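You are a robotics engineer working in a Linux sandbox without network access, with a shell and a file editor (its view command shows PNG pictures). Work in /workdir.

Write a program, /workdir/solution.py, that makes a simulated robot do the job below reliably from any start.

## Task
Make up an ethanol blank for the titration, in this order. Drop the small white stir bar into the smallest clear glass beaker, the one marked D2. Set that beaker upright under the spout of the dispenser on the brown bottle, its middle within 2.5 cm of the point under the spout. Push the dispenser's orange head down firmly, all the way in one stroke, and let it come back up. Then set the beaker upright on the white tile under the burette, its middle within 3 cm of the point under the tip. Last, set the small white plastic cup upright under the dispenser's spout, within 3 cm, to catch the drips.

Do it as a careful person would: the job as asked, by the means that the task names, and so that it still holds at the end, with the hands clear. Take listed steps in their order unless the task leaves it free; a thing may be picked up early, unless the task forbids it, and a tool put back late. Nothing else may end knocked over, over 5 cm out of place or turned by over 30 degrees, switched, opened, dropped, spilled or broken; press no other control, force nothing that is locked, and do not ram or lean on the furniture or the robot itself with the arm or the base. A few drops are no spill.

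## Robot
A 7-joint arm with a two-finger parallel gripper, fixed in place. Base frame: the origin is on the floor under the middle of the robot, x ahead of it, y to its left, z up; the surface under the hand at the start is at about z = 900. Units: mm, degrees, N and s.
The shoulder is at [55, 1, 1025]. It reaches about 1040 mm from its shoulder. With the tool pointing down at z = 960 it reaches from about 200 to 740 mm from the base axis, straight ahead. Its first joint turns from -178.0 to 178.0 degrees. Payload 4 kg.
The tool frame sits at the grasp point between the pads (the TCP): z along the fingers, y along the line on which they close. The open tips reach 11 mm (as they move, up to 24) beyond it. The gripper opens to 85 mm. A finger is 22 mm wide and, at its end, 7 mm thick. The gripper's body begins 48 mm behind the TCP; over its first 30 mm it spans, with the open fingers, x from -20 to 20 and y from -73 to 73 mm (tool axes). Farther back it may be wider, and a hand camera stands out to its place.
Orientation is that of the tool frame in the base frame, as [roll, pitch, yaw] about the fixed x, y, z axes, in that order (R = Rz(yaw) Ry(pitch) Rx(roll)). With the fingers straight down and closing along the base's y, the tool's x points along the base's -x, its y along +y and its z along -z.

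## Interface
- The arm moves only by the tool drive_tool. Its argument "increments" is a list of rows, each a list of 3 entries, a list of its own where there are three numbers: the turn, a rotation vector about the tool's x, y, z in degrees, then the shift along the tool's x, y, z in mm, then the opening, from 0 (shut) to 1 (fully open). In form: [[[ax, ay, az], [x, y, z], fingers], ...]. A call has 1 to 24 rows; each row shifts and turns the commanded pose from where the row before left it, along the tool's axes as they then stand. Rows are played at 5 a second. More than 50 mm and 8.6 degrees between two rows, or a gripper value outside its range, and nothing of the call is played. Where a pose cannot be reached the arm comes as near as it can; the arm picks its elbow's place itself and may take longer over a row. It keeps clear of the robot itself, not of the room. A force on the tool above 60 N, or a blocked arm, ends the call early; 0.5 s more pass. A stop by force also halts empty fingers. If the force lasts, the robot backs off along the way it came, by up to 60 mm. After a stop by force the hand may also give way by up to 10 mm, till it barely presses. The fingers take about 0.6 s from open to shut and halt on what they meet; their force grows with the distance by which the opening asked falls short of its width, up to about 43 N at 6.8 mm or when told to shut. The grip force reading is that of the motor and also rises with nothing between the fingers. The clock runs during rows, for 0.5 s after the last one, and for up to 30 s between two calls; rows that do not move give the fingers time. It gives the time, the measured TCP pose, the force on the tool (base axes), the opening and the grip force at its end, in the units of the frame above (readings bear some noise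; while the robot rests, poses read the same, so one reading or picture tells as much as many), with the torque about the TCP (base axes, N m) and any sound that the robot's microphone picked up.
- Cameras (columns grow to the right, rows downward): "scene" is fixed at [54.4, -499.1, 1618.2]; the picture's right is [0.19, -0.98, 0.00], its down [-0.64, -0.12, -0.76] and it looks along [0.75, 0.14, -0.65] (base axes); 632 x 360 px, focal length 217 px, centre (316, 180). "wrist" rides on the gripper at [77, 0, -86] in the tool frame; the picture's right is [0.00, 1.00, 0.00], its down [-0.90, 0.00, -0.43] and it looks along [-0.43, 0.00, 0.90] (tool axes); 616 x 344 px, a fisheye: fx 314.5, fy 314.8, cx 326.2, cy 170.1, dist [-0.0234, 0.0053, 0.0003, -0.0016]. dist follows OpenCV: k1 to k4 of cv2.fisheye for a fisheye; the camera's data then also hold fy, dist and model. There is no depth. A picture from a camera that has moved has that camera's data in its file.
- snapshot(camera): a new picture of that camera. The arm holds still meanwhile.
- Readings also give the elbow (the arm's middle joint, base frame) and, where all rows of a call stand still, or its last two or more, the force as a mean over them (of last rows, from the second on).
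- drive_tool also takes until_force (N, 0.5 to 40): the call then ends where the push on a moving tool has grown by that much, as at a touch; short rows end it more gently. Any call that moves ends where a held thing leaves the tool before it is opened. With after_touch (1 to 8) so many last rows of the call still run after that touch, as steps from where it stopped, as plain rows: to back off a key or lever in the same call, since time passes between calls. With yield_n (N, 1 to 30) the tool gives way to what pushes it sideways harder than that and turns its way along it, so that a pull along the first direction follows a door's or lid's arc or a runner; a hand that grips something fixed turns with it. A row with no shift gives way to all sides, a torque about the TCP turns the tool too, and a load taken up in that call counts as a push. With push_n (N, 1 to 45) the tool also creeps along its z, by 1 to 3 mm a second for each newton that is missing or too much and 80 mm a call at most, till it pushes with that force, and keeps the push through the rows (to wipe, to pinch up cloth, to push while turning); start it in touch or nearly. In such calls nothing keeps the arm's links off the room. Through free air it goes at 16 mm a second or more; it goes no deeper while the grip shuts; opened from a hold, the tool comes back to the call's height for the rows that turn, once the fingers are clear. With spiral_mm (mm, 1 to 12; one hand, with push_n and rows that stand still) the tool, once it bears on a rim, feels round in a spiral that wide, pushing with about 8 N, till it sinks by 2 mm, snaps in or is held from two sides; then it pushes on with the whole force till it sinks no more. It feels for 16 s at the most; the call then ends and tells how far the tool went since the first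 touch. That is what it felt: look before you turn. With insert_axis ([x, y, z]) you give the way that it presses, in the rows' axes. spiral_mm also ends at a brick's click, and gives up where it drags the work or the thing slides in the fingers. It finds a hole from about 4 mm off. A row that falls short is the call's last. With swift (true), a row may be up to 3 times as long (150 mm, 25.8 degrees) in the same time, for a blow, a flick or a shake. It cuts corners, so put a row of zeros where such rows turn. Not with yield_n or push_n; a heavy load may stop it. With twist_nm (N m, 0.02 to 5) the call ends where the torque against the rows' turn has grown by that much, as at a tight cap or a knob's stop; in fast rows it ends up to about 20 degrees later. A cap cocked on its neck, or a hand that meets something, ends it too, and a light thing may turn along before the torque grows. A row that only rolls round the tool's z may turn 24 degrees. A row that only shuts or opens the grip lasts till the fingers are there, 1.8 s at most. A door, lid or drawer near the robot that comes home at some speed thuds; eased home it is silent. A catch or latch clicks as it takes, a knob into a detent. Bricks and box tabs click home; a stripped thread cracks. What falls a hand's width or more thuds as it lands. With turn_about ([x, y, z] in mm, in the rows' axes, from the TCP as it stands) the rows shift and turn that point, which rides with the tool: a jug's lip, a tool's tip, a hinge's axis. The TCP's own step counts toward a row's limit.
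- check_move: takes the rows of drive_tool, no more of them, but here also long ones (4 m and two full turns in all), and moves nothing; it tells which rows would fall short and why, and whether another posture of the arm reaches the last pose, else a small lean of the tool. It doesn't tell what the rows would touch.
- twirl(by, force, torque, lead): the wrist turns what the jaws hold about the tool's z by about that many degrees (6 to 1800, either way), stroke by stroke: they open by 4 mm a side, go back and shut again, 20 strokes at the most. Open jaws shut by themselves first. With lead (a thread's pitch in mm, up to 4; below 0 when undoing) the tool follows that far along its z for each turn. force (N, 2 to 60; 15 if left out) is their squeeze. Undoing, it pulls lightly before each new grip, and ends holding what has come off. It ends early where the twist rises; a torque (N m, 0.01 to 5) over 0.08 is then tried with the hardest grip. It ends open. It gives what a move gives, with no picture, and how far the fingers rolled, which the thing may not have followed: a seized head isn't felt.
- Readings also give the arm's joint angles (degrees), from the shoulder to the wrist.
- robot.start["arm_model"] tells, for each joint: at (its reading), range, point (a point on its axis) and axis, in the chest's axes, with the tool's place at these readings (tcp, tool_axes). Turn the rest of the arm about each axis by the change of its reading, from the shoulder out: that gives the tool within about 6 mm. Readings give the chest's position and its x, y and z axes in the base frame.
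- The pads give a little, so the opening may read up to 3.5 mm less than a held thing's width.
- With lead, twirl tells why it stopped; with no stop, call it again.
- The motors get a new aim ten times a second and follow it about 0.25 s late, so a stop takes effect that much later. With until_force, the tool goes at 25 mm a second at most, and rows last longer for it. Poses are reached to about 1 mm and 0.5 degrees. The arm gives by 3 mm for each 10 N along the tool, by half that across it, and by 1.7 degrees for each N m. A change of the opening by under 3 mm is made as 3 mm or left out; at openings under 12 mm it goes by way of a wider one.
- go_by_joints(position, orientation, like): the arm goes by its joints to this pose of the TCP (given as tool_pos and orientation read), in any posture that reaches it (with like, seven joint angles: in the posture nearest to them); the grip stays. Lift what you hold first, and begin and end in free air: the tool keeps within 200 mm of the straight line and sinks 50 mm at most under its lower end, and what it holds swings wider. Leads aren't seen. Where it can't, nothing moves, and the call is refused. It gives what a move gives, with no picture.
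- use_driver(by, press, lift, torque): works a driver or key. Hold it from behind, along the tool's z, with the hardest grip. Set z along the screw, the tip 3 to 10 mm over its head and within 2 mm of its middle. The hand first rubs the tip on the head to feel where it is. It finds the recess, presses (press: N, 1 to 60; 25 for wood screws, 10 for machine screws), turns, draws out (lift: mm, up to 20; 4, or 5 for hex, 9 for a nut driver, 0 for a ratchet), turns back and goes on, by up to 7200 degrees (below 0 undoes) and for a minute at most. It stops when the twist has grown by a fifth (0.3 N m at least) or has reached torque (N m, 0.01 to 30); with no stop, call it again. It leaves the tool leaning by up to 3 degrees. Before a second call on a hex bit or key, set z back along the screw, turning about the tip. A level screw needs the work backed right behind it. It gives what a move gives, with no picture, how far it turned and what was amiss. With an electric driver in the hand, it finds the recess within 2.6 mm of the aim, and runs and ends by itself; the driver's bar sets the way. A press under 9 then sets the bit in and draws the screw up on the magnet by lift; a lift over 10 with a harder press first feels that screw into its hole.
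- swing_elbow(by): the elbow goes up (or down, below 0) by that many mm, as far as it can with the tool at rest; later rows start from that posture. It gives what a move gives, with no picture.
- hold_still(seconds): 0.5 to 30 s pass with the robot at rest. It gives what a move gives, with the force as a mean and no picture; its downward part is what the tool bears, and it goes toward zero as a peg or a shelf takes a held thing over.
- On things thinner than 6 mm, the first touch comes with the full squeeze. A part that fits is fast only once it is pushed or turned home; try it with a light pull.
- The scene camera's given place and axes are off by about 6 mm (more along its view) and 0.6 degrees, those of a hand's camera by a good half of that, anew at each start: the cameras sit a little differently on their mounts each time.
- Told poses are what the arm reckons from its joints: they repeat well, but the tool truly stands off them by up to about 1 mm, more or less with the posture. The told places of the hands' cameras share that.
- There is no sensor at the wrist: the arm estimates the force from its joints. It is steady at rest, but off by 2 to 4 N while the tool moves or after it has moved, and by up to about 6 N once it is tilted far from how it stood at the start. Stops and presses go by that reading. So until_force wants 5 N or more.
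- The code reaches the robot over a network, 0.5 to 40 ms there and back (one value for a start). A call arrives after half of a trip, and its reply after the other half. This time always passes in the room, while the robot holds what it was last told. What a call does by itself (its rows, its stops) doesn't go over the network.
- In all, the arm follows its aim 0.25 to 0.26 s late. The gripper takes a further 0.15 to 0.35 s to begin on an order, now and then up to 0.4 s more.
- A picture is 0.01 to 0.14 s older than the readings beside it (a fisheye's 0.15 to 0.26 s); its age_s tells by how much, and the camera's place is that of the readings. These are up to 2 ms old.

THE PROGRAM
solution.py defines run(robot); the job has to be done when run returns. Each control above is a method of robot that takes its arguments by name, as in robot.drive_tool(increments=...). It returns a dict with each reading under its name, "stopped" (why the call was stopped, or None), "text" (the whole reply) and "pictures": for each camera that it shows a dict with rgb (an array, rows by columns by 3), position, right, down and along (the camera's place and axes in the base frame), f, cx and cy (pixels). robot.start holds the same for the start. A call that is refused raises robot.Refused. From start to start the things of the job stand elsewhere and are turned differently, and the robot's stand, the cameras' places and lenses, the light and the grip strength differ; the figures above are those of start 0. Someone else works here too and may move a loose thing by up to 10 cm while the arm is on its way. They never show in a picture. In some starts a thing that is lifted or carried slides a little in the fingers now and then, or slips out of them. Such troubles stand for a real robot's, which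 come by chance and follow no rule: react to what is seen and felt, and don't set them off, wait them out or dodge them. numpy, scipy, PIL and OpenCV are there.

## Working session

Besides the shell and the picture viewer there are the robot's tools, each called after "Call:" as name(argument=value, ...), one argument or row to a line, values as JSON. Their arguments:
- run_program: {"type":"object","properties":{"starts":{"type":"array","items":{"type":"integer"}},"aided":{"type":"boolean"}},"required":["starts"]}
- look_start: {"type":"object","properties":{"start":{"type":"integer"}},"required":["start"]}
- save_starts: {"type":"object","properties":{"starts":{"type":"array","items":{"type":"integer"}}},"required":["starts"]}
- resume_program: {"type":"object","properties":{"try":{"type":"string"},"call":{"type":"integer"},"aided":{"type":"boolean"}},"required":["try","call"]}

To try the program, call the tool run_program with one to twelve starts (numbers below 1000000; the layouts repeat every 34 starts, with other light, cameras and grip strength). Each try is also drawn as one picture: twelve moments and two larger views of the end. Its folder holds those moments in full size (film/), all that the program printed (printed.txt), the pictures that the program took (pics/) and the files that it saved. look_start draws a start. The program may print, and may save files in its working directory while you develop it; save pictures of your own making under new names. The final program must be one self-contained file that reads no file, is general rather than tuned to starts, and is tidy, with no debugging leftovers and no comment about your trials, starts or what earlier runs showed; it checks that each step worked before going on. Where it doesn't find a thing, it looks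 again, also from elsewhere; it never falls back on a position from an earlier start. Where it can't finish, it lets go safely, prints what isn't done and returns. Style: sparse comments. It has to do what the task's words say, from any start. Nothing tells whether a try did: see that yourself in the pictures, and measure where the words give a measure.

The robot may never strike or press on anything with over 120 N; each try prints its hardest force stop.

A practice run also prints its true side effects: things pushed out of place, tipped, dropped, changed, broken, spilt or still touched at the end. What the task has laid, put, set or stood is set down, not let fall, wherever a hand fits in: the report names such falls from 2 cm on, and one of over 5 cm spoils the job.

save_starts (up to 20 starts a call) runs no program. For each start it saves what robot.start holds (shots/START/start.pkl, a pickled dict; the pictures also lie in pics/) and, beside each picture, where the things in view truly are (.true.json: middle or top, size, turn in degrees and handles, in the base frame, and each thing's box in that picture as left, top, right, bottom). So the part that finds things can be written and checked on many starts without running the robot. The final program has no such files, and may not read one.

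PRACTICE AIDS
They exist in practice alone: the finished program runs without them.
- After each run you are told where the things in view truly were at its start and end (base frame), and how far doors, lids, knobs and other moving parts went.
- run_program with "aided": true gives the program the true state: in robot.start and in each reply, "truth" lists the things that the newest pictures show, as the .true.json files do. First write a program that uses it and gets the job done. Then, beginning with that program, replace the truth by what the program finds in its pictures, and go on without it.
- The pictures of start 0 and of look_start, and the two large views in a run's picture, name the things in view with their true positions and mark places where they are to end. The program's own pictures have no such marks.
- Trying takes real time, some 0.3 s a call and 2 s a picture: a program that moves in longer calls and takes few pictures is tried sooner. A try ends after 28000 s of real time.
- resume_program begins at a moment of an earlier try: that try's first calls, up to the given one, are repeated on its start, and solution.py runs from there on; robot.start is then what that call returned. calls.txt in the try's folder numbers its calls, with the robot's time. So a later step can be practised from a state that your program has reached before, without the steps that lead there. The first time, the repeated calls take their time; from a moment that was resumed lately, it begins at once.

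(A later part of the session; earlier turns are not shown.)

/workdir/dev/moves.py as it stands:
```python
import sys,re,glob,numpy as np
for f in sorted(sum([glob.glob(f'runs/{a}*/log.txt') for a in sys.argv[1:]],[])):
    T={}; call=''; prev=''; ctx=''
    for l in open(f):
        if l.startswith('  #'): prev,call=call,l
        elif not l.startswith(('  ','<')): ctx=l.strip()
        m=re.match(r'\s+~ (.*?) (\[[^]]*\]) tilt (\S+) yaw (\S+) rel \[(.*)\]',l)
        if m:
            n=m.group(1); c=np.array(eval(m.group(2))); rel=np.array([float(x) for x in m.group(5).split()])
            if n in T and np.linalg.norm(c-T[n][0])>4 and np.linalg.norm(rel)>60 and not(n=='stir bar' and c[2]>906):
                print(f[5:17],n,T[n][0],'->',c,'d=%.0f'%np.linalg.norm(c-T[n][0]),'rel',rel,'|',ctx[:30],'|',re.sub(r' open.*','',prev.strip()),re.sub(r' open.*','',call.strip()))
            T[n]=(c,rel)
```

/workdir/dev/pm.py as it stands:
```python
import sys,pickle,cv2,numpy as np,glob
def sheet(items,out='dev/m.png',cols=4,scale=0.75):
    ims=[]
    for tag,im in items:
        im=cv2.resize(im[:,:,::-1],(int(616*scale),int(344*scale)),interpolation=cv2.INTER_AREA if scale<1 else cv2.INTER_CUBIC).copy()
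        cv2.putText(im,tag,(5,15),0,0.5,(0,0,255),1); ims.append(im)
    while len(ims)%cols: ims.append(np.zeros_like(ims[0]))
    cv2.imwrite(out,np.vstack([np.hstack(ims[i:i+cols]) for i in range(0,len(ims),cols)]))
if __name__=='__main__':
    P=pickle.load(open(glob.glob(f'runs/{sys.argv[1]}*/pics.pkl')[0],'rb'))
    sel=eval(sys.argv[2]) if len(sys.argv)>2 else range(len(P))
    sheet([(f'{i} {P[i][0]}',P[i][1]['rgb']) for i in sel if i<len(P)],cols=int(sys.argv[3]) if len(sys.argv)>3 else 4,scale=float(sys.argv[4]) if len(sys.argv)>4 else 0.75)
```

Call:
run_program(
  starts=[40,41,42,43,44,45,46,47,48,49,50,51],
  aided=true,
)

```text
start 40: the program ran to its end; ended at 286 s after 238 calls; force stops 0; side effects: none; picture: runs/020_start40/film.png
truly, at the start (base frame, mm): stir bar middle [303.0, -37.0, 905.0], turned 61.0 degrees; beaker middle [204.0, -139.0, 936.0], turned 125.0 degrees; dispenser filling spot top [506.0, -265.0, 900.0], turned -135.0 degrees; dispenser piston middle [601.0, -361.0, 1207.0], slid to -0.0 (shut 0.0, open 25.0); burette tile top [318.0, -488.0, 912.0], turned -135.0 degrees; sample cup middle [337.0, -187.0, 923.0], turned 85.0 degrees; measuring cylinder middle [594.0, -42.0, 1000.0], turned -135.0 degrees; bottle cap middle [672.0, -148.0, 1021.0], turned -135.0 degrees; conical flask middle [184.0, -255.0, 970.0], turned -135.0 degrees; media bottle middle [672.0, -148.0, 965.0], turned -135.0 degrees; bottle cap middle [757.0, -35.0, 1059.0], turned -135.0 degrees; media bottle middle [757.0, -35.0, 984.0], turned -135.0 degrees; bottle-top dispenser middle [576.0, -335.0, 1030.0], turned -135.0 degrees; burette stopcock middle [299.0, -469.0, 1137.0], turned to -0.0 degrees (shut 0.0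, open 90.0)
truly, at the end (base frame, mm): stir bar middle [318.0, -480.0, 921.0], turned 21.0 degrees; beaker middle [321.0, -489.0, 948.0], turned 120.0 degrees; dispenser filling spot top [506.0, -265.0, 900.0], turned -135.0 degrees; dispenser piston middle [601.0, -361.0, 1207.0], slid to -0.0 (shut 0.0, open 25.0); burette tile top [318.0, -488.0, 912.0], turned -135.0 degrees; sample cup middle [508.0, -266.0, 923.0], turned 95.0 degrees; bottle-top dispenser middle [576.0, -335.0, 1030.0], turned -135.0 degrees; bottle cap middle [672.0, -148.0, 1021.0], turned -135.0 degrees; measuring cylinder middle [594.0, -42.0, 1000.0], turned -135.0 degrees; media bottle middle [672.0, -148.0, 965.0], turned -135.0 degrees; conical flask middle [184.0, -255.0, 970.0], turned -135.0 degrees; burette stopcock middle [299.0, -469.0, 1137.0], turned to -0.0 degrees (shut 0.0, open 90.0); bottle cap middle [778.0, -255.0, 1021.0], turned -135.0 degrees; media bottle middle [778.0, -255.0, 965.0], turned -135.0 degrees; bottle cap middle [757.0, -35.0, 1059.0], turned -135.0 degrees; media bottle middle [757.0, -35.0, 984.0], turned -135.0 degrees
truly, parts that move: dispenser piston slides from 0 (shut) to 25 (open) mm: -0 at the start, -0 to 25 on the way, -0 at the end; burette stopcock turns from 0 (shut) to 90 (open) degrees: -0 at the start, -0 to -0 on the way, -0 at the end; fume hood light switch turns from 0 (shut) to 90 (open) degrees: -0 at the start, -0 to -0 on the way, -0 at the end; fume hood fan switch turns from 0 (shut) to 90 (open) degrees: -0 at the start, -0 to -0 on the way, -0 at the end; titration top drawer slides from 0 (shut) to 380 (open) mm: 0 at the start, 0 to 0 on the way, 0 at the end; titration second drawer slides from 0 (shut) to 380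 (open) mm: 0 at the start, 0 to 0 on the way, 0 at the end; spray bottle trigger turns from 0 (shut) to 20 (open) degrees: -0 at the start, -0 to -0 on the way, -0 at the end
Done. | pics 62 calls 238 wall 372

start 41: the program ran to its end; ended at 633 s after 483 calls; force stops 0; side effects: dirty dish was pushed out of place; picture: runs/020_start41/film.png
truly, at the start (base frame, mm): stir bar middle [197.0, 473.0, 905.0], turned 1.0 degrees; beaker middle [209.0, 306.0, 936.0], turned 142.0 degrees; dispenser filling spot top [545.0, 320.0, 900.0], turned -90.0 degrees; dispenser piston middle [680.0, 320.0, 1207.0], slid to -0.0 (shut 0.0, open 25.0); burette tile top [570.0, 30.0, 912.0], turned -90.0 degrees; sample cup middle [280.0, 189.0, 923.0], turned 164.0 degrees; burette stopcock middle [543.0, 30.0, 1137.0], turned to -0.0 degrees (shut 0.0, open 90.0); conical flask middle [310.0, 100.0, 970.0], turned -90.0 degrees; spoon spatula middle [310.0, -300.0, 903.0], turned 170.0 degrees; bottle-top dispenser middle [644.0, 320.0, 1030.0], turned -90.0 degrees
truly, at the end (base frame, mm): stir bar middle [573.0, 24.0, 921.0], turned -115.0 degrees; beaker middle [565.0, 28.0, 948.0], turned 19.0 degrees; dispenser filling spot top [545.0, 320.0, 900.0], turned -90.0 degrees; dispenser piston middle [680.0, 320.0, 1207.0], slid to -0.0 (shut 0.0, open 25.0); burette tile top [570.0, 30.0, 912.0], turned -90.0 degrees; sample cup middle [430.0, 204.0, 923.0], turned 154.0 degrees; conical flask middle [310.0, 100.0, 970.0], turned -90.0 degrees; evaporating dish middle [226.0, 273.0, 911.0], turned -134.0 degrees; bottle-top dispenser middle [644.0, 320.0, 1030.0], turned -90.0 degrees; measuring cylinder middle [450.0, 540.0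, 1000.0], turned -90.0 degrees; burette stopcock middle [543.0, 30.0, 1137.0], turned to -0.0 degrees (shut 0.0, open 90.0); bottle cap middle [580.0, 520.0, 1021.0], turned -90.0 degrees; media bottle middle [580.0, 520.0, 965.0], turned -90.0 degrees; titration top drawer middle [418.0, 490.0, 692.0], slid to 0.0 (shut 0.0, open 380.0); bottle cap middle [730.0, 520.0, 1021.0], turned -90.0 degrees; media bottle middle [730.0, 520.0, 965.0], turned -90.0 degrees
truly, parts that move: dispenser piston slides from 0 (shut) to 25 (open) mm: -0 at the start, -0 to 25 on the way, -0 at the end; burette stopcock turns from 0 (shut) to 90 (open) degrees: -0 at the start, -0 to -0 on the way, -0 at the end; ultrasonic bath time dial turns from 0 (shut) to 90 (open) degrees: 0 at the start, 0 to 0 on the way, 0 at the end; spray bottle trigger turns from 0 (shut) to 20 (open) degrees: -0 at the start, -0 to -0 on the way, -0 at the end; ultrasonic bath start button slides from 0 (shut) to 3 (open) mm: -0 at the start, -0 to -0 on the way, -0 at the end; titration top drawer slides from 0 (shut) to 380 (open) mm: 0 at the start, 0 to 0 on the way, 0 at the end; titration second drawer slides from 0 (shut) to 380 (open) mm: 0 at the start, 0 to 0 on the way, 0 at the end
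Stopped: the cup does not get to its place. Not done: set the cup under the spout; see that both still stand in place. | pics 121 calls 483 wall 825

start 42: the program ran to its end; ended at 280 s after 229 calls; force stops 0; side effects: none; picture: runs/020_start42/film.png
truly, at the start (base frame, mm): stir bar middle [467.0, 110.0, 905.0], turned -142.0 degrees; beaker middle [413.0, -103.0, 936.0], turned 85.0 degrees; dispenser filling spot top [541.0, -230.0, 900.0], turned -135.0 degrees; dispenser piston middle [636.0, -325.0, 1207.0], slid to -0.0 (shut 0.0, open 25.0); burette tile top [354.0, -453.0, 912.0], turned -135.0 degrees; sample cup middle [259.0, -58.0, 923.0], turned -98.0 degrees; measuring cylinder middle [629.0, -7.0, 1000.0], turned -135.0 degrees; conical flask middle [219.0, -219.0, 970.0], turned -135.0 degrees; bottle cap middle [707.0, -113.0, 1021.0], turned -135.0 degrees; media bottle middle [707.0, -113.0, 965.0], turned -135.0 degrees; bottle cap middle [792.0, 0.0, 1059.0], turned -135.0 degrees
truly, at the end (base frame, mm): stir bar middle [350.0, -459.0, 921.0], turned 142.0 degrees; beaker middle [356.0, -453.0, 948.0], turned 44.0 degrees; dispenser filling spot top [541.0, -230.0, 900.0], turned -135.0 degrees; dispenser piston middle [636.0, -325.0, 1207.0], slid to -0.0 (shut 0.0, open 25.0); burette tile top [354.0, -453.0, 912.0], turned -135.0 degrees; sample cup middle [544.0, -231.0, 923.0], turned -87.0 degrees; bottle-top dispenser middle [611.0, -300.0, 1030.0], turned -135.0 degrees; bottle cap middle [707.0, -113.0, 1021.0], turned -135.0 degrees; measuring cylinder middle [629.0, -7.0, 1000.0], turned -135.0 degrees; media bottle middle [707.0, -113.0, 965.0], turned -135.0 degrees; conical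 flask middle [219.0, -219.0, 970.0], turned -135.0 degrees; burette stopcock middle [335.0, -434.0, 1137.0], turned to -0.0 degrees (shut 0.0, open 90.0); bottle cap middle [813.0, -219.0, 1021.0], turned -135.0 degrees; media bottle middle [813.0, -219.0, 965.0], turned -135.0 degrees; bottle cap middle [792.0, 0.0, 1059.0], turned -135.0 degrees; media bottle middle [792.0, 0.0, 984.0], turned -135.0 degrees
truly, parts that move: dispenser piston slides from 0 (shut) to 25 (open) mm: -0 at the start, -0 to 25 on the way, -0 at the end; burette stopcock turns from 0 (shut) to 90 (open) degrees: -0 at the start, -0 to -0 on the way, -0 at the end; fume hood light switch turns from 0 (shut) to 90 (open) degrees: -0 at the start, -0 to -0 on the way, -0 at the end; fume hood fan switch turns from 0 (shut) to 90 (open) degrees: -0 at the start, -0 to -0 on the way, -0 at the end; titration top drawer slides from 0 (shut) to 380 (open) mm: 0 at the start, 0 to 0 on the way, 0 at the end; spray bottle trigger turns from 0 (shut) to 20 (open) degrees: -0 at the start, -0 to -0 on the way, -0 at the end
Done. | pics 59 calls 229 wall 367

start 43: the program ran to its end; ended at 285 s after 232 calls; force stops 0; side effects: none; picture: runs/020_start43/film.png
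truly, at the start (base frame, mm): stir bar middle [529.0, 11.0, 905.0], turned 172.0 degrees; beaker middle [467.0, -47.0, 936.0], turned 48.0 degrees; dispenser filling spot top [541.0, -230.0, 900.0], turned -135.0 degrees; dispenser piston middle [636.0, -325.0, 1207.0], slid to -0.0 (shut 0.0, open 25.0); burette tile top [354.0, -453.0, 912.0], turned -135.0 degrees; sample cup middle [351.0, 11.0, 923.0], turned 64.0 degrees; measuring cylinder middle [629.0, -7.0, 1000.0], turned -135.0 degrees; bottle cap middle [707.0, -113.0, 1021.0], turned -135.0 degrees; bottle cap middle [792.0, 0.0, 1059.0], turned -135.0 degrees; media bottle middle [707.0, -113.0, 965.0], turned -135.0 degrees; media bottle middle [792.0, 0.0, 984.0], turned -135.0 degrees; conical flask middle [219.0, -219.0, 970.0], turned -135.0 degrees; fume hood light switch middle [619.0, 484.0, 1260.0], turned to -0.0 degrees (shut 0.0, open 90.0); bottle-top dispenser middle [611.0, -300.0, 1030.0], turned -135.0 degrees; bottle cap middle [813.0, -219.0, 1021.0], turned -135.0 degrees
truly, at the end (base frame, mm): stir bar middle [355.0, -454.0, 921.0], turned 171.0 degrees; beaker middle [355.0, -455.0, 948.0], turned -2.0 degrees; dispenser filling spot top [541.0, -230.0, 900.0], turned -135.0 degrees; dispenser piston middle [636.0, -325.0, 1207.0], slid to -0.0 (shut 0.0, open 25.0); burette tile top [354.0, -453.0, 912.0], turned -135.0 degrees; sample cup middle [543.0, -231.0, 923.0], turned 43.0 degrees; bottle-top dispenser middle [611.0, -300.0, 1030.0], turned -135.0 degrees; bottle cap middle [707.0, -113.0, 1021.0], turned -135.0 degrees; measuring cylinder middle [629.0, -7.0, 1000.0], turned -135.0 degrees; media bottle middle [707.0, -113.0, 965.0], turned -135.0 degrees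; conical flask middle [219.0, -219.0, 970.0], turned -135.0 degrees; burette stopcock middle [335.0, -434.0, 1137.0], turned to -0.0 degrees (shut 0.0, open 90.0); bottle cap middle [813.0, -219.0, 1021.0], turned -135.0 degrees; media bottle middle [813.0, -219.0, 965.0], turned -135.0 degrees; bottle cap middle [792.0, 0.0, 1059.0], turned -135.0 degrees; media bottle middle [792.0, 0.0, 984.0], turned -135.0 degrees
truly, parts that move: dispenser piston slides from 0 (shut) to 25 (open) mm: -0 at the start, -0 to 25 on the way, -0 at the end; fume hood light switch turns from 0 (shut) to 90 (open) degrees: -0 at the start, -0 to -0 on the way, -0 at the end; burette stopcock turns from 0 (shut) to 90 (open) degrees: -0 at the start, -0 to -0 on the way, -0 at the end; fume hood fan switch turns from 0 (shut) to 90 (open) degrees: -0 at the start, -0 to -0 on the way, -0 at the end; titration top drawer slides from 0 (shut) to 380 (open) mm: 0 at the start, 0 to 0 on the way, 0 at the end; titration second drawer slides from 0 (shut) to 380 (open) mm: 0 at the start, 0 to 0 on the way, 0 at the end; spray bottle trigger turns from 0 (shut) to 20 (open) degrees: -0 at the start, -0 to -0 on the way, -0 at the end
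Done. | pics 60 calls 232 wall 334

start 44: the program ran to its end; ended at 282 s after 235 calls; force stops 0; side effects: none; picture: runs/020_start44/film.png
truly, at the start (base frame, mm): stir bar middle [569.0, 66.0, 905.0], turned -3.0 degrees; beaker middle [499.0, 97.0, 936.0], turned -159.0 degrees; dispenser filling spot top [506.0, -265.0, 900.0], turned -135.0 degrees; dispenser piston middle [601.0, -361.0, 1207.0], slid to -0.0 (shut 0.0, open 25.0); burette tile top [318.0, -488.0, 912.0], turned -135.0 degrees; sample cup middle [373.0, -37.0, 923.0], turned -31.0 degrees; measuring cylinder middle [594.0, -42.0, 1000.0], turned -135.0 degrees; bottle cap middle [672.0, -148.0, 1021.0], turned -135.0 degrees; media bottle middle [672.0, -148.0, 965.0], turned -135.0 degrees; bottle cap middle [757.0, -35.0, 1059.0], turned -135.0 degrees; bottle-top dispenser middle [576.0, -335.0, 1030.0], turned -135.0 degrees; media bottle middle [757.0, -35.0, 984.0], turned -135.0 degrees; bottle cap middle [778.0, -255.0, 1021.0], turned -135.0 degrees; media bottle middle [778.0, -255.0, 965.0], turned -135.0 degrees; conical flask middle [184.0, -255.0, 970.0], turned -135.0 degrees; bottle cap middle [856.0, -177.0, 1021.0], turned -135.0 degrees
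truly, at the end (base frame, mm): stir bar middle [319.0, -486.0, 921.0], turned -72.0 degrees; beaker middle [316.0, -487.0, 948.0], turned 130.0 degrees; dispenser filling spot top [506.0, -265.0, 900.0], turned -135.0 degrees; dispenser piston middle [601.0, -361.0, 1207.0], slid to -0.0 (shut 0.0, open 25.0); burette tile top [318.0, -488.0, 912.0], turned -135.0 degrees; sample cup middle [509.0, -268.0, 923.0], turned -49.0 degrees; bottle-top dispenser middle [576.0, -335.0, 1030.0], turned -135.0 degrees; bottle cap middle [672.0, -148.0, 1021.0], turned -135.0 degrees; measuring cylinder middle [594.0, -42.0, 1000.0], turned -135.0 degrees; media bottle middle [672.0, -148.0, 965.0], turned -135.0 degrees; conical flask middle [184.0, -255.0, 970.0], turned -135.0 degrees; burette stopcock middle [299.0, -469.0, 1137.0], turned to -0.0 degrees (shut 0.0, open 90.0); bottle cap middle [778.0, -255.0, 1021.0], turned -135.0 degrees; media bottle middle [778.0, -255.0, 965.0], turned -135.0 degrees; bottle cap middle [757.0, -35.0, 1059.0], turned -135.0 degrees; media bottle middle [757.0, -35.0, 984.0], turned -135.0 degrees
truly, parts that move: dispenser piston slides from 0 (shut) to 25 (open) mm: -0 at the start, -0 to 25 on the way, -0 at the end; burette stopcock turns from 0 (shut) to 90 (open) degrees: -0 at the start, -0 to -0 on the way, -0 at the end; fume hood light switch turns from 0 (shut) to 90 (open) degrees: -0 at the start, -0 to -0 on the way, -0 at the end; fume hood fan switch turns from 0 (shut) to 90 (open) degrees: -0 at the start, -0 to -0 on the way, -0 at the end; titration top drawer slides from 0 (shut) to 380 (open) mm: 0 at the start, 0 to 0 on the way, 0 at the end; titration second drawer slides from 0 (shut) to 380 (open) mm: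 0 at the start, 0 to 0 on the way, 0 at the end; spray bottle trigger turns from 0 (shut) to 20 (open) degrees: -0 at the start, -0 to -0 on the way, -0 at the end
Done. | pics 61 calls 235 wall 320

start 45: the program ran to its end; ended at 281 s after 231 calls; force stops 0; side effects: none; picture: runs/020_start45/film.png
truly, at the start (base frame, mm): stir bar middle [197.0, 256.0, 905.0], turned 88.0 degrees; beaker middle [293.0, 200.0, 936.0], turned 58.0 degrees; dispenser filling spot top [495.0, 170.0, 900.0], turned -90.0 degrees; dispenser piston middle [630.0, 170.0, 1207.0], slid to -0.0 (shut 0.0, open 25.0); burette tile top [520.0, -120.0, 912.0], turned -90.0 degrees; sample cup middle [155.0, 84.0, 923.0], turned -81.0 degrees; burette stopcock middle [493.0, -120.0, 1137.0], turned to -0.0 degrees (shut 0.0, open 90.0); conical flask middle [260.0, -50.0, 970.0], turned -90.0 degrees; bottle-top dispenser middle [594.0, 170.0, 1030.0], turned -90.0 degrees; spray bottle middle [710.0, -310.0, 1035.0], turned -180.0 degrees
truly, at the end (base frame, mm): stir bar middle [518.0, -109.0, 921.0], turned -1.0 degrees; beaker middle [518.0, -120.0, 948.0], turned 8.0 degrees; dispenser filling spot top [495.0, 170.0, 900.0], turned -90.0 degrees; dispenser piston middle [630.0, 170.0, 1207.0], slid to -0.0 (shut 0.0, open 25.0); burette tile top [520.0, -120.0, 912.0], turned -90.0 degrees; sample cup middle [496.0, 169.0, 923.0], turned -24.0 degrees; bottle-top dispenser middle [594.0, 170.0, 1030.0], turned -90.0 degrees; bottle cap middle [530.0, 370.0, 1021.0], turned -90.0 degrees; measuring cylinder middle [400.0, 390.0, 1000.0], turned -90.0 degrees; media bottle middle [530.0, 370.0, 965.0], turned -90.0 degrees; conical flask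 middle [260.0, -50.0, 970.0], turned -90.0 degrees; burette stopcock middle [493.0, -120.0, 1137.0], turned to -0.0 degrees (shut 0.0, open 90.0); bottle cap middle [680.0, 370.0, 1021.0], turned -90.0 degrees; media bottle middle [680.0, 370.0, 965.0], turned -90.0 degrees; bottle cap middle [510.0, 510.0, 1059.0], turned -90.0 degrees; media bottle middle [510.0, 510.0, 984.0], turned -90.0 degrees
truly, parts that move: dispenser piston slides from 0 (shut) to 25 (open) mm: -0 at the start, -0 to 25 on the way, -0 at the end; burette stopcock turns from 0 (shut) to 90 (open) degrees: -0 at the start, -0 to -0 on the way, -0 at the end; spray bottle trigger turns from 0 (shut) to 20 (open) degrees: -0 at the start, -0 to -0 on the way, -0 at the end
Done. | pics 59 calls 231 wall 339

start 46: the program ran to its end; ended at 352 s after 279 calls; force stops 0; side effects: none; picture: runs/020_start46/film.png
truly, at the start (base frame, mm): stir bar middle [532.0, 120.0, 905.0], turned -144.0 degrees; beaker middle [514.0, -67.0, 936.0], turned -100.0 degrees; dispenser filling spot top [541.0, -301.0, 900.0], turned -135.0 degrees; dispenser piston middle [636.0, -396.0, 1207.0], slid to -0.0 (shut 0.0, open 25.0); burette tile top [354.0, -523.0, 912.0], turned -135.0 degrees; sample cup middle [162.0, -388.0, 923.0], turned -30.0 degrees; measuring cylinder middle [629.0, -78.0, 1000.0], turned -135.0 degrees; conical flask middle [219.0, -290.0, 970.0], turned -135.0 degrees; bottle cap middle [707.0, -184.0, 1021.0], turned -135.0 degrees; media bottle middle [707.0, -184.0, 965.0], turned -135.0 degrees; bottle cap middle [792.0, -71.0, 1059.0], turned -135.0 degrees
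truly, at the end (base frame, mm): stir bar middle [353.0, -528.0, 921.0], turned -172.0 degrees; beaker middle [353.0, -522.0, 948.0], turned -150.0 degrees; dispenser filling spot top [541.0, -301.0, 900.0], turned -135.0 degrees; dispenser piston middle [636.0, -396.0, 1207.0], slid to -0.0 (shut 0.0, open 25.0); burette tile top [354.0, -523.0, 912.0], turned -135.0 degrees; sample cup middle [541.0, -301.0, 923.0], turned 18.0 degrees; bottle-top dispenser middle [611.0, -371.0, 1030.0], turned -135.0 degrees; bottle cap middle [707.0, -184.0, 1021.0], turned -135.0 degrees; measuring cylinder middle [629.0, -78.0, 1000.0], turned -135.0 degrees; media bottle middle [707.0, -184.0, 965.0], turned -135.0 degrees; conical flask middle [219.0, -290.0, 970.0], turned -135.0 degrees; burette stopcock middle [335.0, -504.0, 1137.0], turned to -0.0 degrees (shut 0.0, open 90.0); bottle cap middle [813.0, -290.0, 1021.0], turned -135.0 degrees; media bottle middle [813.0, -290.0, 965.0], turned -135.0 degrees; bottle cap middle [792.0, -71.0, 1059.0], turned -135.0 degrees; media bottle middle [792.0, -71.0, 984.0], turned -135.0 degrees
truly, parts that move: dispenser piston slides from 0 (shut) to 25 (open) mm: -0 at the start, -0 to 25 on the way, -0 at the end; burette stopcock turns from 0 (shut) to 90 (open) degrees: -0 at the start, -0 to -0 on the way, -0 at the end; fume hood light switch turns from 0 (shut) to 90 (open) degrees: -0 at the start, -0 to -0 on the way, -0 at the end; fume hood fan switch turns from 0 (shut) to 90 (open) degrees: -0 at the start, -0 to -0 on the way, -0 at the end; titration top drawer slides from 0 (shut) to 380 (open) mm: 0 at the start, 0 to 0 on the way, 0 at the end; spray bottle trigger turns from 0 (shut) to 20 (open) degrees: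 -0 at the start, -0 to -0 on the way, -0 at the end; ultrasonic bath time dial turns from 0 (shut) to 90 (open) degrees: 0 at the start, 0 to 0 on the way, 0 at the end; ultrasonic bath start button slides from 0 (shut) to 3 (open) mm: -0 at the start, -0 to -0 on the way, -0 at the end
Done. | pics 72 calls 279 wall 460

start 47: the program ran to its end; ended at 283 s after 234 calls; force stops 0; side effects: none; picture: runs/020_start47/film.png
truly, at the start (base frame, mm): stir bar middle [238.0, -80.0, 905.0], turned -81.0 degrees; beaker middle [416.0, -8.0, 936.0], turned 33.0 degrees; dispenser filling spot top [506.0, -265.0, 900.0], turned -135.0 degrees; dispenser piston middle [601.0, -361.0, 1207.0], slid to -0.0 (shut 0.0, open 25.0); burette tile top [318.0, -488.0, 912.0], turned -135.0 degrees; sample cup middle [309.0, -122.0, 923.0], turned -139.0 degrees; measuring cylinder middle [594.0, -42.0, 1000.0], turned -135.0 degrees; bottle cap middle [672.0, -148.0, 1021.0], turned -135.0 degrees; conical flask middle [184.0, -255.0, 970.0], turned -135.0 degrees; media bottle middle [672.0, -148.0, 965.0], turned -135.0 degrees; bottle cap middle [757.0, -35.0, 1059.0], turned -135.0 degrees; media bottle middle [757.0, -35.0, 984.0], turned -135.0 degrees
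truly, at the end (base frame, mm): stir bar middle [317.0, -488.0, 933.0], turned 76.0 degrees; beaker middle [317.0, -487.0, 948.0], turned -28.0 degrees; dispenser filling spot top [506.0, -265.0, 900.0], turned -135.0 degrees; dispenser piston middle [601.0, -361.0, 1207.0], slid to -0.0 (shut 0.0, open 25.0); burette tile top [318.0, -488.0, 912.0], turned -135.0 degrees; sample cup middle [508.0, -265.0, 923.0], turned -128.0 degrees; bottle-top dispenser middle [576.0, -335.0, 1030.0], turned -135.0 degrees; bottle cap middle [672.0, -148.0, 1021.0], turned -135.0 degrees; measuring cylinder middle [594.0, -42.0, 1000.0], turned -135.0 degrees; media bottle middle [672.0, -148.0, 965.0], turned -135.0 degrees; conical flask middle [184.0, -255.0, 970.0], turned -135.0 degrees; burette stopcock middle [299.0, -469.0, 1137.0], turned to -0.0 degrees (shut 0.0, open 90.0); bottle cap middle [778.0, -255.0, 1021.0], turned -135.0 degrees; media bottle middle [778.0, -255.0, 965.0], turned -135.0 degrees; bottle cap middle [757.0, -35.0, 1059.0], turned -135.0 degrees; media bottle middle [757.0, -35.0, 984.0], turned -135.0 degrees
truly, parts that move: dispenser piston slides from 0 (shut) to 25 (open) mm: -0 at the start, -0 to 25 on the way, -0 at the end; burette stopcock turns from 0 (shut) to 90 (open) degrees: -0 at the start, -0 to -0 on the way, -0 at the end; fume hood light switch turns from 0 (shut) to 90 (open) degrees: -0 at the start, -0 to -0 on the way, -0 at the end; fume hood fan switch turns from 0 (shut) to 90 (open) degrees: -0 at the start, -0 to -0 on the way, -0 at the end; titration top drawer slides from 0 (shut) to 380 (open) mm: 0 at the start, 0 to 0 on the way, 0 at the end; titration second drawer slides from 0 (shut) to 380 (open) mm: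 0 at the start, 0 to 0 on the way, 0 at the end; spray bottle trigger turns from 0 (shut) to 20 (open) degrees: -0 at the start, -0 to -0 on the way, -0 at the end
Done. | pics 61 calls 234 wall 355

start 48: the program ran to its end; ended at 329 s after 252 calls; force stops 0; side effects: none; picture: runs/020_start48/film.png
truly, at the start (base frame, mm): stir bar middle [512.0, 51.0, 905.0], turned -28.0 degrees; beaker middle [377.0, 19.0, 936.0], turned 0.0 degrees; dispenser filling spot top [541.0, -230.0, 900.0], turned -135.0 degrees; dispenser piston middle [636.0, -325.0, 1207.0], slid to -0.0 (shut 0.0, open 25.0); burette tile top [354.0, -453.0, 912.0], turned -135.0 degrees; sample cup middle [227.0, -77.0, 923.0], turned -102.0 degrees; measuring cylinder middle [629.0, -7.0, 1000.0], turned -135.0 degrees; bottle cap middle [707.0, -113.0, 1021.0], turned -135.0 degrees; bottle cap middle [792.0, 0.0, 1059.0], turned -135.0 degrees; media bottle middle [707.0, -113.0, 965.0], turned -135.0 degrees; media bottle middle [792.0, 0.0, 984.0], turned -135.0 degrees; conical flask middle [219.0, -219.0, 970.0], turned -135.0 degrees; bottle-top dispenser middle [611.0, -300.0, 1030.0], turned -135.0 degrees; bottle cap middle [813.0, -219.0, 1021.0], turned -135.0 degrees
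truly, at the end (base frame, mm): stir bar middle [362.0, -454.0, 921.0], turned -99.0 degrees; beaker middle [352.0, -452.0, 948.0], turned -62.0 degrees; dispenser filling spot top [541.0, -230.0, 900.0], turned -135.0 degrees; dispenser piston middle [636.0, -325.0, 1207.0], slid to -0.0 (shut 0.0, open 25.0); burette tile top [354.0, -453.0, 912.0], turned -135.0 degrees; sample cup middle [537.0, -233.0, 923.0], turned -82.0 degrees; bottle-top dispenser middle [611.0, -300.0, 1030.0], turned -135.0 degrees; bottle cap middle [707.0, -113.0, 1021.0], turned -135.0 degrees; measuring cylinder middle [629.0, -7.0, 1000.0], turned -135.0 degrees; media bottle middle [707.0, -113.0, 965.0], turned -135.0 degrees; conical flask middle [219.0, -219.0, 970.0], turned -135.0 degrees; burette stopcock middle [335.0, -434.0, 1137.0], turned to -0.0 degrees (shut 0.0, open 90.0); bottle cap middle [813.0, -219.0, 1021.0], turned -135.0 degrees; media bottle middle [813.0, -219.0, 965.0], turned -135.0 degrees; bottle cap middle [792.0, 0.0, 1059.0], turned -135.0 degrees; media bottle middle [792.0, 0.0, 984.0], turned -135.0 degrees
truly, parts that move: dispenser piston slides from 0 (shut) to 25 (open) mm: -0 at the start, -0 to 25 on the way, -0 at the end; burette stopcock turns from 0 (shut) to 90 (open) degrees: -0 at the start, -0 to -0 on the way, -0 at the end; fume hood light switch turns from 0 (shut) to 90 (open) degrees: -0 at the start, -0 to -0 on the way, -0 at the end; fume hood fan switch turns from 0 (shut) to 90 (open) degrees: -0 at the start, -0 to -0 on the way, -0 at the end; titration top drawer slides from 0 (shut) to 380 (open) mm: 0 at the start, 0 to 0 on the way, 0 at the end; titration second drawer slides from 0 (shut) to 380 (open) mm: 0 at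 the start, 0 to 0 on the way, 0 at the end; spray bottle trigger turns from 0 (shut) to 20 (open) degrees: -0 at the start, -0 to -0 on the way, -0 at the end
Done. | pics 60 calls 251 wall 363

start 49: the program ran to its end; ended at 291 s after 226 calls; force stops 0; side effects: none; picture: runs/020_start49/film.png
truly, at the start (base frame, mm): stir bar middle [528.0, 192.0, 905.0], turned -43.0 degrees; beaker middle [382.0, -124.0, 936.0], turned 84.0 degrees; dispenser filling spot top [576.0, -194.0, 900.0], turned -135.0 degrees; dispenser piston middle [672.0, -290.0, 1207.0], slid to -0.0 (shut 0.0, open 25.0); burette tile top [389.0, -417.0, 912.0], turned -135.0 degrees; sample cup middle [420.0, -20.0, 923.0], turned 0.0 degrees; measuring cylinder middle [665.0, 28.0, 1000.0], turned -135.0 degrees; bottle cap middle [827.0, 35.0, 1059.0], turned -135.0 degrees; media bottle middle [742.0, -78.0, 965.0], turned -135.0 degrees; media bottle middle [827.0, 35.0, 984.0], turned -135.0 degrees; conical flask middle [255.0, -184.0, 970.0], turned -135.0 degrees; bottle-top dispenser middle [646.0, -265.0, 1030.0], turned -135.0 degrees
truly, at the end (base frame, mm): stir bar middle [390.0, -418.0, 921.0], turned -129.0 degrees; beaker middle [388.0, -415.0, 948.0], turned 48.0 degrees; dispenser filling spot top [576.0, -194.0, 900.0], turned -135.0 degrees; dispenser piston middle [672.0, -290.0, 1207.0], slid to -0.0 (shut 0.0, open 25.0); burette tile top [389.0, -417.0, 912.0], turned -135.0 degrees; sample cup middle [580.0, -194.0, 923.0], turned -21.0 degrees; bottle-top dispenser middle [646.0, -265.0, 1030.0], turned -135.0 degrees; bottle cap middle [742.0, -78.0, 1021.0], turned -135.0 degrees; measuring cylinder middle [665.0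, 28.0, 1000.0], turned -135.0 degrees; media bottle middle [742.0, -78.0, 965.0], turned -135.0 degrees; conical flask middle [255.0, -184.0, 970.0], turned -135.0 degrees; burette stopcock middle [370.0, -398.0, 1137.0], turned to -0.0 degrees (shut 0.0, open 90.0); bottle cap middle [849.0, -184.0, 1021.0], turned -135.0 degrees; media bottle middle [849.0, -184.0, 965.0], turned -135.0 degrees; bottle cap middle [827.0, 35.0, 1059.0], turned -135.0 degrees; media bottle middle [827.0, 35.0, 984.0], turned -135.0 degrees
truly, parts that move: dispenser piston slides from 0 (shut) to 25 (open) mm: -0 at the start, -0 to 25 on the way, -0 at the end; burette stopcock turns from 0 (shut) to 90 (open) degrees: -0 at the start, -0 to -0 on the way, -0 at the end; fume hood light switch turns from 0 (shut) to 90 (open) degrees: -0 at the start, -0 to -0 on the way, -0 at the end; fume hood fan switch turns from 0 (shut) to 90 (open) degrees: -0 at the start, -0 to -0 on the way, -0 at the end; titration top drawer slides from 0 (shut) to 380 (open) mm: 0 at the start, 0 to 0 on the way, 0 at the end; titration second drawer slides from 0 (shut) to 380 (open) mm: 0 at the start, 0 to 0 on the way, 0 at the end; spray bottle trigger turns from 0 (shut) to 20 (open) degrees: -0 at the start, -0 to -0 on the way, -0 at the end
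Done. | pics 58 calls 226 wall 317

start 50: the program ran to its end; ended at 278 s after 230 calls; force stops 0; side effects: none; picture: runs/020_start50/film.png
truly, at the start (base frame, mm): stir bar middle [511.0, 14.0, 905.0], turned -57.0 degrees; beaker middle [445.0, -59.0, 936.0], turned -66.0 degrees; dispenser filling spot top [541.0, -301.0, 900.0], turned -135.0 degrees; dispenser piston middle [636.0, -396.0, 1207.0], slid to -0.0 (shut 0.0, open 25.0); burette tile top [354.0, -523.0, 912.0], turned -135.0 degrees; sample cup middle [371.0, -208.0, 923.0], turned 45.0 degrees; measuring cylinder middle [629.0, -78.0, 1000.0], turned -135.0 degrees; conical flask middle [219.0, -290.0, 970.0], turned -135.0 degrees; bottle cap middle [707.0, -184.0, 1021.0], turned -135.0 degrees; media bottle middle [707.0, -184.0, 965.0], turned -135.0 degrees; bottle cap middle [792.0, -71.0, 1059.0], turned -135.0 degrees
truly, at the end (base frame, mm): stir bar middle [357.0, -521.0, 921.0], turned -90.0 degrees; beaker middle [357.0, -524.0, 948.0], turned -87.0 degrees; dispenser filling spot top [541.0, -301.0, 900.0], turned -135.0 degrees; dispenser piston middle [636.0, -396.0, 1207.0], slid to -0.0 (shut 0.0, open 25.0); burette tile top [354.0, -523.0, 912.0], turned -135.0 degrees; sample cup middle [543.0, -302.0, 923.0], turned 74.0 degrees; bottle-top dispenser middle [611.0, -371.0, 1030.0], turned -135.0 degrees; bottle cap middle [707.0, -184.0, 1021.0], turned -135.0 degrees; measuring cylinder middle [629.0, -78.0, 1000.0], turned -135.0 degrees; media bottle middle [707.0, -184.0, 965.0], turned -135.0 degrees; conical flask middle [219.0, -290.0, 970.0], turned -135.0 degrees; burette stopcock middle [335.0, -504.0, 1137.0], turned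 to -0.0 degrees (shut 0.0, open 90.0); bottle cap middle [813.0, -290.0, 1021.0], turned -135.0 degrees; media bottle middle [813.0, -290.0, 965.0], turned -135.0 degrees; bottle cap middle [792.0, -71.0, 1059.0], turned -135.0 degrees; media bottle middle [792.0, -71.0, 984.0], turned -135.0 degrees
truly, parts that move: dispenser piston slides from 0 (shut) to 25 (open) mm: -0 at the start, -0 to 25 on the way, -0 at the end; burette stopcock turns from 0 (shut) to 90 (open) degrees: -0 at the start, -0 to -0 on the way, -0 at the end; fume hood light switch turns from 0 (shut) to 90 (open) degrees: -0 at the start, -0 to -0 on the way, -0 at the end; fume hood fan switch turns from 0 (shut) to 90 (open) degrees: -0 at the start, -0 to -0 on the way, -0 at the end; titration top drawer slides from 0 (shut) to 380 (open) mm: 0 at the start, 0 to 0 on the way, 0 at the end; spray bottle trigger turns from 0 (shut) to 20 (open) degrees: -0 at the start, -0 to -0 on the way, -0 at the end
Done. | pics 59 calls 230 wall 315

start 51: the program ran to its end; ended at 342 s after 273 calls; force stops 0; side effects: none; picture: runs/020_start51/film.png
truly, at the start (base frame, mm): stir bar middle [446.0, 84.0, 905.0], turned 13.0 degrees; beaker middle [349.0, 33.0, 936.0], turned -74.0 degrees; dispenser filling spot top [576.0, -194.0, 900.0], turned -135.0 degrees; dispenser piston middle [672.0, -290.0, 1207.0], slid to -0.0 (shut 0.0, open 25.0); burette tile top [389.0, -417.0, 912.0], turned -135.0 degrees; sample cup middle [269.0, -79.0, 923.0], turned -35.0 degrees; measuring cylinder middle [665.0, 28.0, 1000.0], turned -135.0 degrees; bottle cap middle [742.0, -78.0, 1021.0], turned -135.0 degrees; bottle cap middle [827.0, 35.0, 1059.0], turned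 -135.0 degrees; media bottle middle [742.0, -78.0, 965.0], turned -135.0 degrees; media bottle middle [827.0, 35.0, 984.0], turned -135.0 degrees; conical flask middle [255.0, -184.0, 970.0], turned -135.0 degrees; bottle-top dispenser middle [646.0, -265.0, 1030.0], turned -135.0 degrees
truly, at the end (base frame, mm): stir bar middle [380.0, -422.0, 921.0], turned -60.0 degrees; beaker middle [389.0, -417.0, 948.0], turned -140.0 degrees; dispenser filling spot top [576.0, -194.0, 900.0], turned -135.0 degrees; dispenser piston middle [672.0, -290.0, 1207.0], slid to -0.0 (shut 0.0, open 25.0); burette tile top [389.0, -417.0, 912.0], turned -135.0 degrees; sample cup middle [575.0, -196.0, 923.0], turned -8.0 degrees; bottle-top dispenser middle [646.0, -265.0, 1030.0], turned -135.0 degrees; bottle cap middle [742.0, -78.0, 1021.0], turned -135.0 degrees; measuring cylinder middle [665.0, 28.0, 1000.0], turned -135.0 degrees; media bottle middle [742.0, -78.0, 965.0], turned -135.0 degrees; conical flask middle [255.0, -184.0, 970.0], turned -135.0 degrees; burette stopcock middle [370.0, -398.0, 1137.0], turned to -0.0 degrees (shut 0.0, open 90.0); bottle cap middle [849.0, -184.0, 1021.0], turned -135.0 degrees; media bottle middle [849.0, -184.0, 965.0], turned -135.0 degrees; bottle cap middle [827.0, 35.0, 1059.0], turned -135.0 degrees; media bottle middle [827.0, 35.0, 984.0], turned -135.0 degrees
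truly, parts that move: dispenser piston slides from 0 (shut) to 25 (open) mm: -0 at the start, -0 to 25 on the way, -0 at the end; burette stopcock turns from 0 (shut) to 90 (open) degrees: -0 at the start, -0 to -0 on the way, -0 at the end; fume hood light switch turns from 0 (shut) to 90 (open) degrees: -0 at the start, -0 to -0 on the way, -0 at the end; fume hood fan switch turns from 0 (shut) to 90 (open) degrees: -0 at the start, -0 to -0 on the way, -0 at the end; titration top drawer slides from 0 (shut) to 380 (open) mm: 0 at the start, 0 to 0 on the way, 0 at the end; titration second drawer slides from 0 (shut) to 380 (open) mm: 0 at the start, 0 to 0 on the way, 0 at the end; spray bottle trigger turns from 0 (shut) to 20 (open) degrees: -0 at the start, -0 to -0 on the way, -0 at the end
Done. | pics 68 calls 273 wall 409
```

```bash
cd /workdir && python dev/sum.py 020 && python dev/moves.py 020 | cut -c1-150
```

```text
020_start40 Done. | pics 61 q1 -57 57 q3 -35 54 sw 2
020_start41 Stopped: the cup does not get to its place. Not done: set the cup under the spout; see tha | pics 120 q1 -49 175 q3 -36 144 sw 7
      p22 lower_bar = False
      p25 bar_is_in = False
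      #105 survey -10
      #200 set_aside beaker
      #320 set_aside cup
      p91 not stayed
      p94 not stayed
      p97 not stayed
      p100 not stayed
      p103 not stayed
      p106 not stayed
      p109 not stayed
      #439 short:'row 4 (row 4: joint 1, 6 at its end (1 is at the shoulder); short 
      #441 short:'row 2 (row 2: joint 1, 6 at its end (1 is at the shoulder); short 
020_start42 Done. | pics 58 q1 -38 57 q3 -25 54 sw 1
020_start43 Done. | pics 59 q1 -39 57 q3 -26 42 sw 1
020_start44 Done. | pics 60 q1 -53 86 q3 -28 62 sw 2
020_start45 Done. | pics 58 q1 -39 102 q3 -82 70 sw 3
020_start46 Done. | pics 71 q1 -79 56 q3 -28 59 sw 2
      #187 set_aside cup
      p56 not stayed
020_start47 Done. | pics 60 q1 -54 72 q3 -50 44 sw 1
020_start48 Done. | pics 59 q1 -56 160 q3 -41 146 sw 6
      #92 unfold
      #108 unfold
020_start49 Done. | pics 57 q1 -36 56 q3 -26 53 sw 2
020_start50 Done. | pics 58 q1 -42 70 q3 -33 81 sw 3
020_start51 Done. | pics 67 q1 -31 96 q3 -27 54 sw 1
      #114 p31 slid = slid   (27, 0) 
      #230 p58 slid = slid   (30, -12) 
020_start41/ beaker [209. 306. 936.] -> [ 290. -650.  948.] d=960 rel [  11. -176.  -68.] | > find stir bar | #70 swing_elbow t=86.1 [249.8, -212.4, 1
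020_start41/ beaker [ 290. -650.  948.] -> [ 310. -880.  948.] d=231 rel [  31. -406.  -68.] | > find stir bar | #70 swing_elbow t=86.1 [249.8, -212.4
020_start41/ beaker [ 310. -880.  948.] -> [209. 306. 936.] d=1190 rel [-70. 779. -81.] | > find stir bar | #70 swing_elbow t=86.1 [249.8, -212.4, 106
020_start41/ beaker [209. 306. 936.] -> [ 290. -650.  948.] d=960 rel [  11. -177.  -69.] | > find stir bar | #70 swing_elbow t=86.1 [249.8, -212.4, 1
020_start41/ beaker [ 290. -650.  948.] -> [ 310. -880.  948.] d=231 rel [  31. -407.  -69.] | > find stir bar | #70 swing_elbow t=86.1 [249.8, -212.4
020_start41/ beaker [ 310. -880.  948.] -> [209. 306. 936.] d=1190 rel [-70. 779. -81.] | > find stir bar | #70 swing_elbow t=86.1 [249.8, -212.4, 106
020_start41/ beaker [209. 306. 936.] -> [ 290. -650.  948.] d=960 rel [  11. -177.  -69.] | > find stir bar | #70 swing_elbow t=86.1 [249.8, -212.4, 1
020_start41/ beaker [ 290. -650.  948.] -> [ 310. -880.  948.] d=231 rel [  31. -407.  -69.] | > find stir bar | #70 swing_elbow t=86.1 [249.8, -212.4
020_start41/ beaker [ 310. -880.  948.] -> [209. 306. 936.] d=1190 rel [-70. 779. -81.] | > pick_bar [306.4, -494.7, 900 | #71 drive_tool t=89.1 [279.
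020_start41/ beaker [209. 306. 936.] -> [ 290. -650.  948.] d=960 rel [  11. -177.  -69.] | > pick_bar [306.4, -494.7, 900 | #71 drive_tool t=89.1 [27
020_start41/ beaker [ 290. -650.  948.] -> [ 310. -880.  948.] d=231 rel [  31. -407.  -69.] | > pick_bar [306.4, -494.7, 900 | #71 drive_tool t=89.1 
020_start41/ beaker [ 310. -880.  948.] -> [209. 306. 936.] d=1190 rel [-98. 801. -65.] | > pick_bar [306.4, -494.7, 900 | #74 drive_tool t=91.6 [279.
020_start41/ beaker [209. 306. 936.] -> [ 290. -650.  948.] d=960 rel [ -17. -155.  -53.] | > pick_bar [306.4, -494.7, 900 | #74 drive_tool t=91.6 [27
020_start41/ beaker [ 290. -650.  948.] -> [ 310. -880.  948.] d=231 rel [   3. -385.  -53.] | > pick_bar [306.4, -494.7, 900 | #74 drive_tool t=91.6 
020_start41/ beaker [ 310. -880.  948.] -> [209. 306. 936.] d=1190 rel [-98. 801. -65.] | > pick_bar [306.4, -494.7, 900 | #74 drive_tool t=91.6 [279.
020_start41/ beaker [209. 306. 936.] -> [ 290. -650.  948.] d=960 rel [ -17. -155.  -53.] | > pick_bar [306.4, -494.7, 900 | #74 drive_tool t=91.6 [27
020_start41/ beaker [ 290. -650.  948.] -> [ 310. -880.  948.] d=231 rel [   3. -385.  -53.] | > pick_bar [306.4, -494.7, 900 | #74 drive_tool t=91.6 
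020_start41/ beaker [ 310. -880.  948.] -> [209. 306. 936.] d=1190 rel [-98. 801. -65.] | > pick_bar [306.4, -494.7, 900 | #74 drive_tool t=91.6 [279.
020_start41/ beaker [209. 306. 936.] -> [ 290. -650.  948.] d=960 rel [ -17. -155.  -53.] | > pick_bar [306.4, -494.7, 900 | #74 drive_tool t=91.6 [27
020_start41/ beaker [ 290. -650.  948.] -> [ 310. -880.  948.] d=231 rel [   3. -385.  -53.] | > pick_bar [306.4, -494.7, 900 | #74 drive_tool t=91.6 
020_start41/ beaker [ 310. -880.  948.] -> [209. 306. 936.] d=1190 rel [-98. 792.  -3.] | > pick_bar [306.4, -494.7, 900 | #75 drive_tool t=93.7 [306.
020_start41/ beaker [209. 306. 936.] -> [ 290. -650.  948.] d=960 rel [ -17. -164.    9.] | > pick_bar [306.4, -494.7, 900 | #75 drive_tool t=93.7 [30
020_start41/ beaker [ 290. -650.  948.] -> [ 310. -880.  948.] d=231 rel [   3. -394.    9.] | > pick_bar [306.4, -494.7, 900 | #75 drive_tool t=93.7 
020_start41/ beaker [ 310. -880.  948.] -> [209. 306. 936.] d=1190 rel [-98. 793.   8.] | > pick_bar [306.4, -494.7, 900 | #78 drive_tool t=96.4 [307.
020_start41/ beaker [209. 306. 936.] -> [ 290. -650.  948.] d=960 rel [ -17. -163.   20.] | > pick_bar [306.4, -494.7, 900 | #78 drive_tool t=96.4 [30
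020_start41/ beaker [ 290. -650.  948.] -> [ 310. -880.  948.] d=231 rel [   3. -393.   20.] | > pick_bar [306.4, -494.7, 900 | #78 drive_tool t=96.4 
020_start41/ beaker [ 310. -880.  948.] -> [209. 306. 936.] d=1190 rel [-99. 793.   6.] | > pick_bar [306.4, -494.7, 900 | #79 drive_tool t=97.8 [307.
020_start41/ beaker [209. 306. 936.] -> [ 290. -650.  948.] d=960 rel [ -18. -163.   18.] | > pick_bar [306.4, -494.7, 900 | #79 drive_tool t=97.8 [30
020_start41/ beaker [ 290. -650.  948.] -> [ 310. -880.  948.] d=231 rel [   2. -393.   18.] | > pick_bar [306.4, -494.7, 900 | #79 drive_tool t=97.8 
020_start41/ beaker [ 310. -880.  948.] -> [209. 306. 936.] d=1190 rel [-96. 792. -86.] | > pick_bar [306.4, -494.7, 900 | #80 drive_tool t=98.9 [307.
020_start41/ beaker [209. 306. 936.] -> [ 290. -650.  948.] d=960 rel [ -15. -164.  -74.] | > pick_bar [306.4, -494.7, 900 | #80 drive_tool t=98.9 [30
020_start41/ beaker [ 290. -650.  948.] -> [ 310. -880.  948.] d=231 rel [   5. -394.  -74.] | > pick_bar [306.4, -494.7, 900 | #80 drive_tool t=98.9 
020_start41/ beaker [ 310. -880.  948.] -> [209. 306. 936.] d=1190 rel [-109.  642. -138.] | > lower_bar | #81 drive_tool t=100.8 [305.3, -485.9, 1021
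020_start41/ beaker [209. 306. 936.] -> [ 290. -650.  948.] d=960 rel [ -28. -314. -126.] | > lower_bar | #81 drive_tool t=100.8 [305.3, -485.9, 1021.
020_start41/ beaker [ 290. -650.  948.] -> [209. 306. 936.] d=960 rel [ -71.  468. -128.] | > lower_bar | #82 drive_tool t=103.6 [318.1, -336.2, 1074.
020_start41/ beaker [209. 306. 936.] -> [189. 357. 936.] d=55 rel [ -19.   52. -101.] | > lower_bar | #86 drive_tool t=112.5 [207.7, 305.2, 1037.2] #8
020_start45/ beaker [293. 200. 936.] -> [359. 233. 936.] d=74 rel [184.  15. -82.] | > find stir bar | #65 drive_tool t=77.4 [260.3, 171.1, 1049.6] #6
```

```bash
cd /workdir && grep -v "~ beaker\|travel = True\|^  #" runs/020_start41/log.txt | cut -c1-220 | sed -n 20,75p; python dev/pm.py 020_start41 "[0,1,5,6,20,21,22,23,24,25,90,91]" 3 0.9
```

```text
  pic 10 sweep
  pic 11 sweep
  pic 12 sweep
  pic 13 sweep
< sweep = (., ., ., .) [0.6s]
> sweep 370 1300 -66 [-80, -55, -30, -5, 20, 45]
  pic 14 sweep
  pic 15 sweep
  pic 16 sweep
  pic 17 sweep
  pic 18 sweep
  pic 19 sweep
< sweep = (., ., ., .) [0.6s]
< mounting_error (., ., ., .) = [-1.3, -4.3, 0.6] [0.0s]
< find_head (., ., ., .) = [683.5, 321.1, 1207.0] [0.0s]
< find_spout (., ., ., .) = [548.6, 318.7, 900.0] [0.7s]
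< find_burette (., ., ., .) = [573.0, 30.0, 900.0] [0.2s]
< search beaker = ((1.30, [209.9, 307.8, 900.0, 0.0]), (-0.32, [285.7, -648.1, 900.0, 0.0]), (-0.57, [726.6, -167.4, 900.0, 0.0]), (-0.87, [312.2, 86.0, 900.0, 0.0])) [1.5s]
< search cup = ((1.39, [282.3, 190.6, 900.0, 0.0]), (-0.40, [274.9, 188.8, 900.0, 0.0]), (-0.45, [280.2, 185.2, 900.0, 0.0]), (-0.75, [202.1, 309.3, 900.0, 0.0])) [1.6s]
< search stir bar = ((1.90, [298.9, -514.0, 900.0, 57.5]), (1.88, [197.0, 475.4, 900.0, 2.8]), (1.72, [305.3, -501.1, 900.0, 73.9]), (1.43, [289.6, -523.4, 900.0, 35.7])) [3.8s]
survey = True [10.4s]
drop_bar
> find beaker
  pic 20 drop_bar/find
< < search beaker = ((0.26, [207.7, 306.3, 900.0, 0.0]), (-0.07, [93.6, 288.8, 900.0, 0.0]), (-0.12, [210.7, 301.0, 900.0, 0.0]), (-0.12, [216.7, 306.3, 900.0, 0.0])) [0.0s]
< find = [207.7, 306.3, 900.0, 0.0] [0.2s]
> find stir bar
  pic 21 drop_bar/find
< < search stir bar = ((0.28, [306.4, -494.7, 900.0, 64.0]), (0.25, [288.4, -515.5, 900.0, 34.0]), (0.20, [296.2, -452.8, 900.0, 133.0]), (0.16, [309.4, -480.2, 900.0, 84.0])) [0.0s]
< find = [306.4, -494.7, 900.0, 64.0] [0.5s]
> pick_bar [306.4, -494.7, 900.0, 64.0]
< < bar_grasp = (-7.00, 30.00, [306.4, -494.7, 925.5, 127.5, 0.0]) [0.0s]
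  pic 22 drop_bar/pick_bar
< < search stir bar = ((0.25, [307.4, -486.5, 900.0, 74.0]), (0.21, [307.1, -471.5, 900.0, 98.0])) [0.0s]
< pick_bar = True [0.1s]
> lower_bar
< lower_bar = False [0.5s]
> bar_is_in
  pic 23 drop_bar/bar_is_in
< < search beaker = ((0.14, [189.0, 358.5, 900.0, 0.0]), (-0.07, [105.0, 288.3, 900.0, 0.0]), (-0.12, [234.9, 285.3, 900.0, 0.0]), (-0.12, [234.2, 276.8, 900.0, 0.0])) [0.0s]
< < search stir bar = ((-0.12, [185.0, 350.0, 904.0, 12.0])) [0.0s]
  pic 24 drop_bar/bar_is_in
< < search beaker = ((0.21, [188.3, 359.3, 900.0, 0.0]), (-0.12, [155.7, 299.2, 900.0, 0.0]), (-0.12, [160.5, 281.3, 900.0, 0.0]), (-0.12, [221.0, 289.2, 900.0, 0.0])) [0.0s]
< < search stir bar = ((-0.09, [187.5, 369.8, 904.0, 90.0]), (-0.12, [186.1, 348.6, 904.0, 99.0])) [0.0s]
  pic 25 drop_bar/bar_is_in
< < search beaker = ((0.12, [190.1, 360.1, 900.0, 0.0]), (-0.11, [219.3, 271.1, 900.0, 0.0]), (-0.12, [218.1, 283.8, 900.0, 0.0]), (-0.12, [201.0, 375.0, 900.0, 0.0])) [0.0s]
< < search stir bar = ((-0.03, [197.1, 359.4, 904.0, 171.0])) [0.0s]
< bar_is_in = False [0.5s]
> find stir bar
  pic 26 drop_bar/find
< < search stir bar = ((0.22, [260.2, 289.5, 900.0, 122.0]), (0.22, [244.5, 234.7, 900.0, 30.0]), (0.21, [224.7, 230.2, 900.0, 4.0]), (0.19, [211.4, 308.7, 900.0, 17.0])) [0.1s]
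  pic 27 drop_bar/find
< < search stir bar = ((0.26, [250.7, 244.7, 900.0, 33.0]), (0.26, [236.2, 237.7, 900.0, 11.0]), (0.23, [200.2, 246.7, 900.0, 141.0]), (0.22, [189.7, 265.4, 900.0, 101.0])) [0.1s]
  pic 28 drop_bar/find
< < search stir bar = ((0.27, [261.0, 291.2, 900.0, 109.0]), (0.27, [230.2, 235.7, 900.0, 15.0]), (0.23, [298.7, 147.2, 900.0, 30.0]), (0.19, [252.2, 304.7, 900.0, 131.0])) [0.1s]
> > survey -10
```

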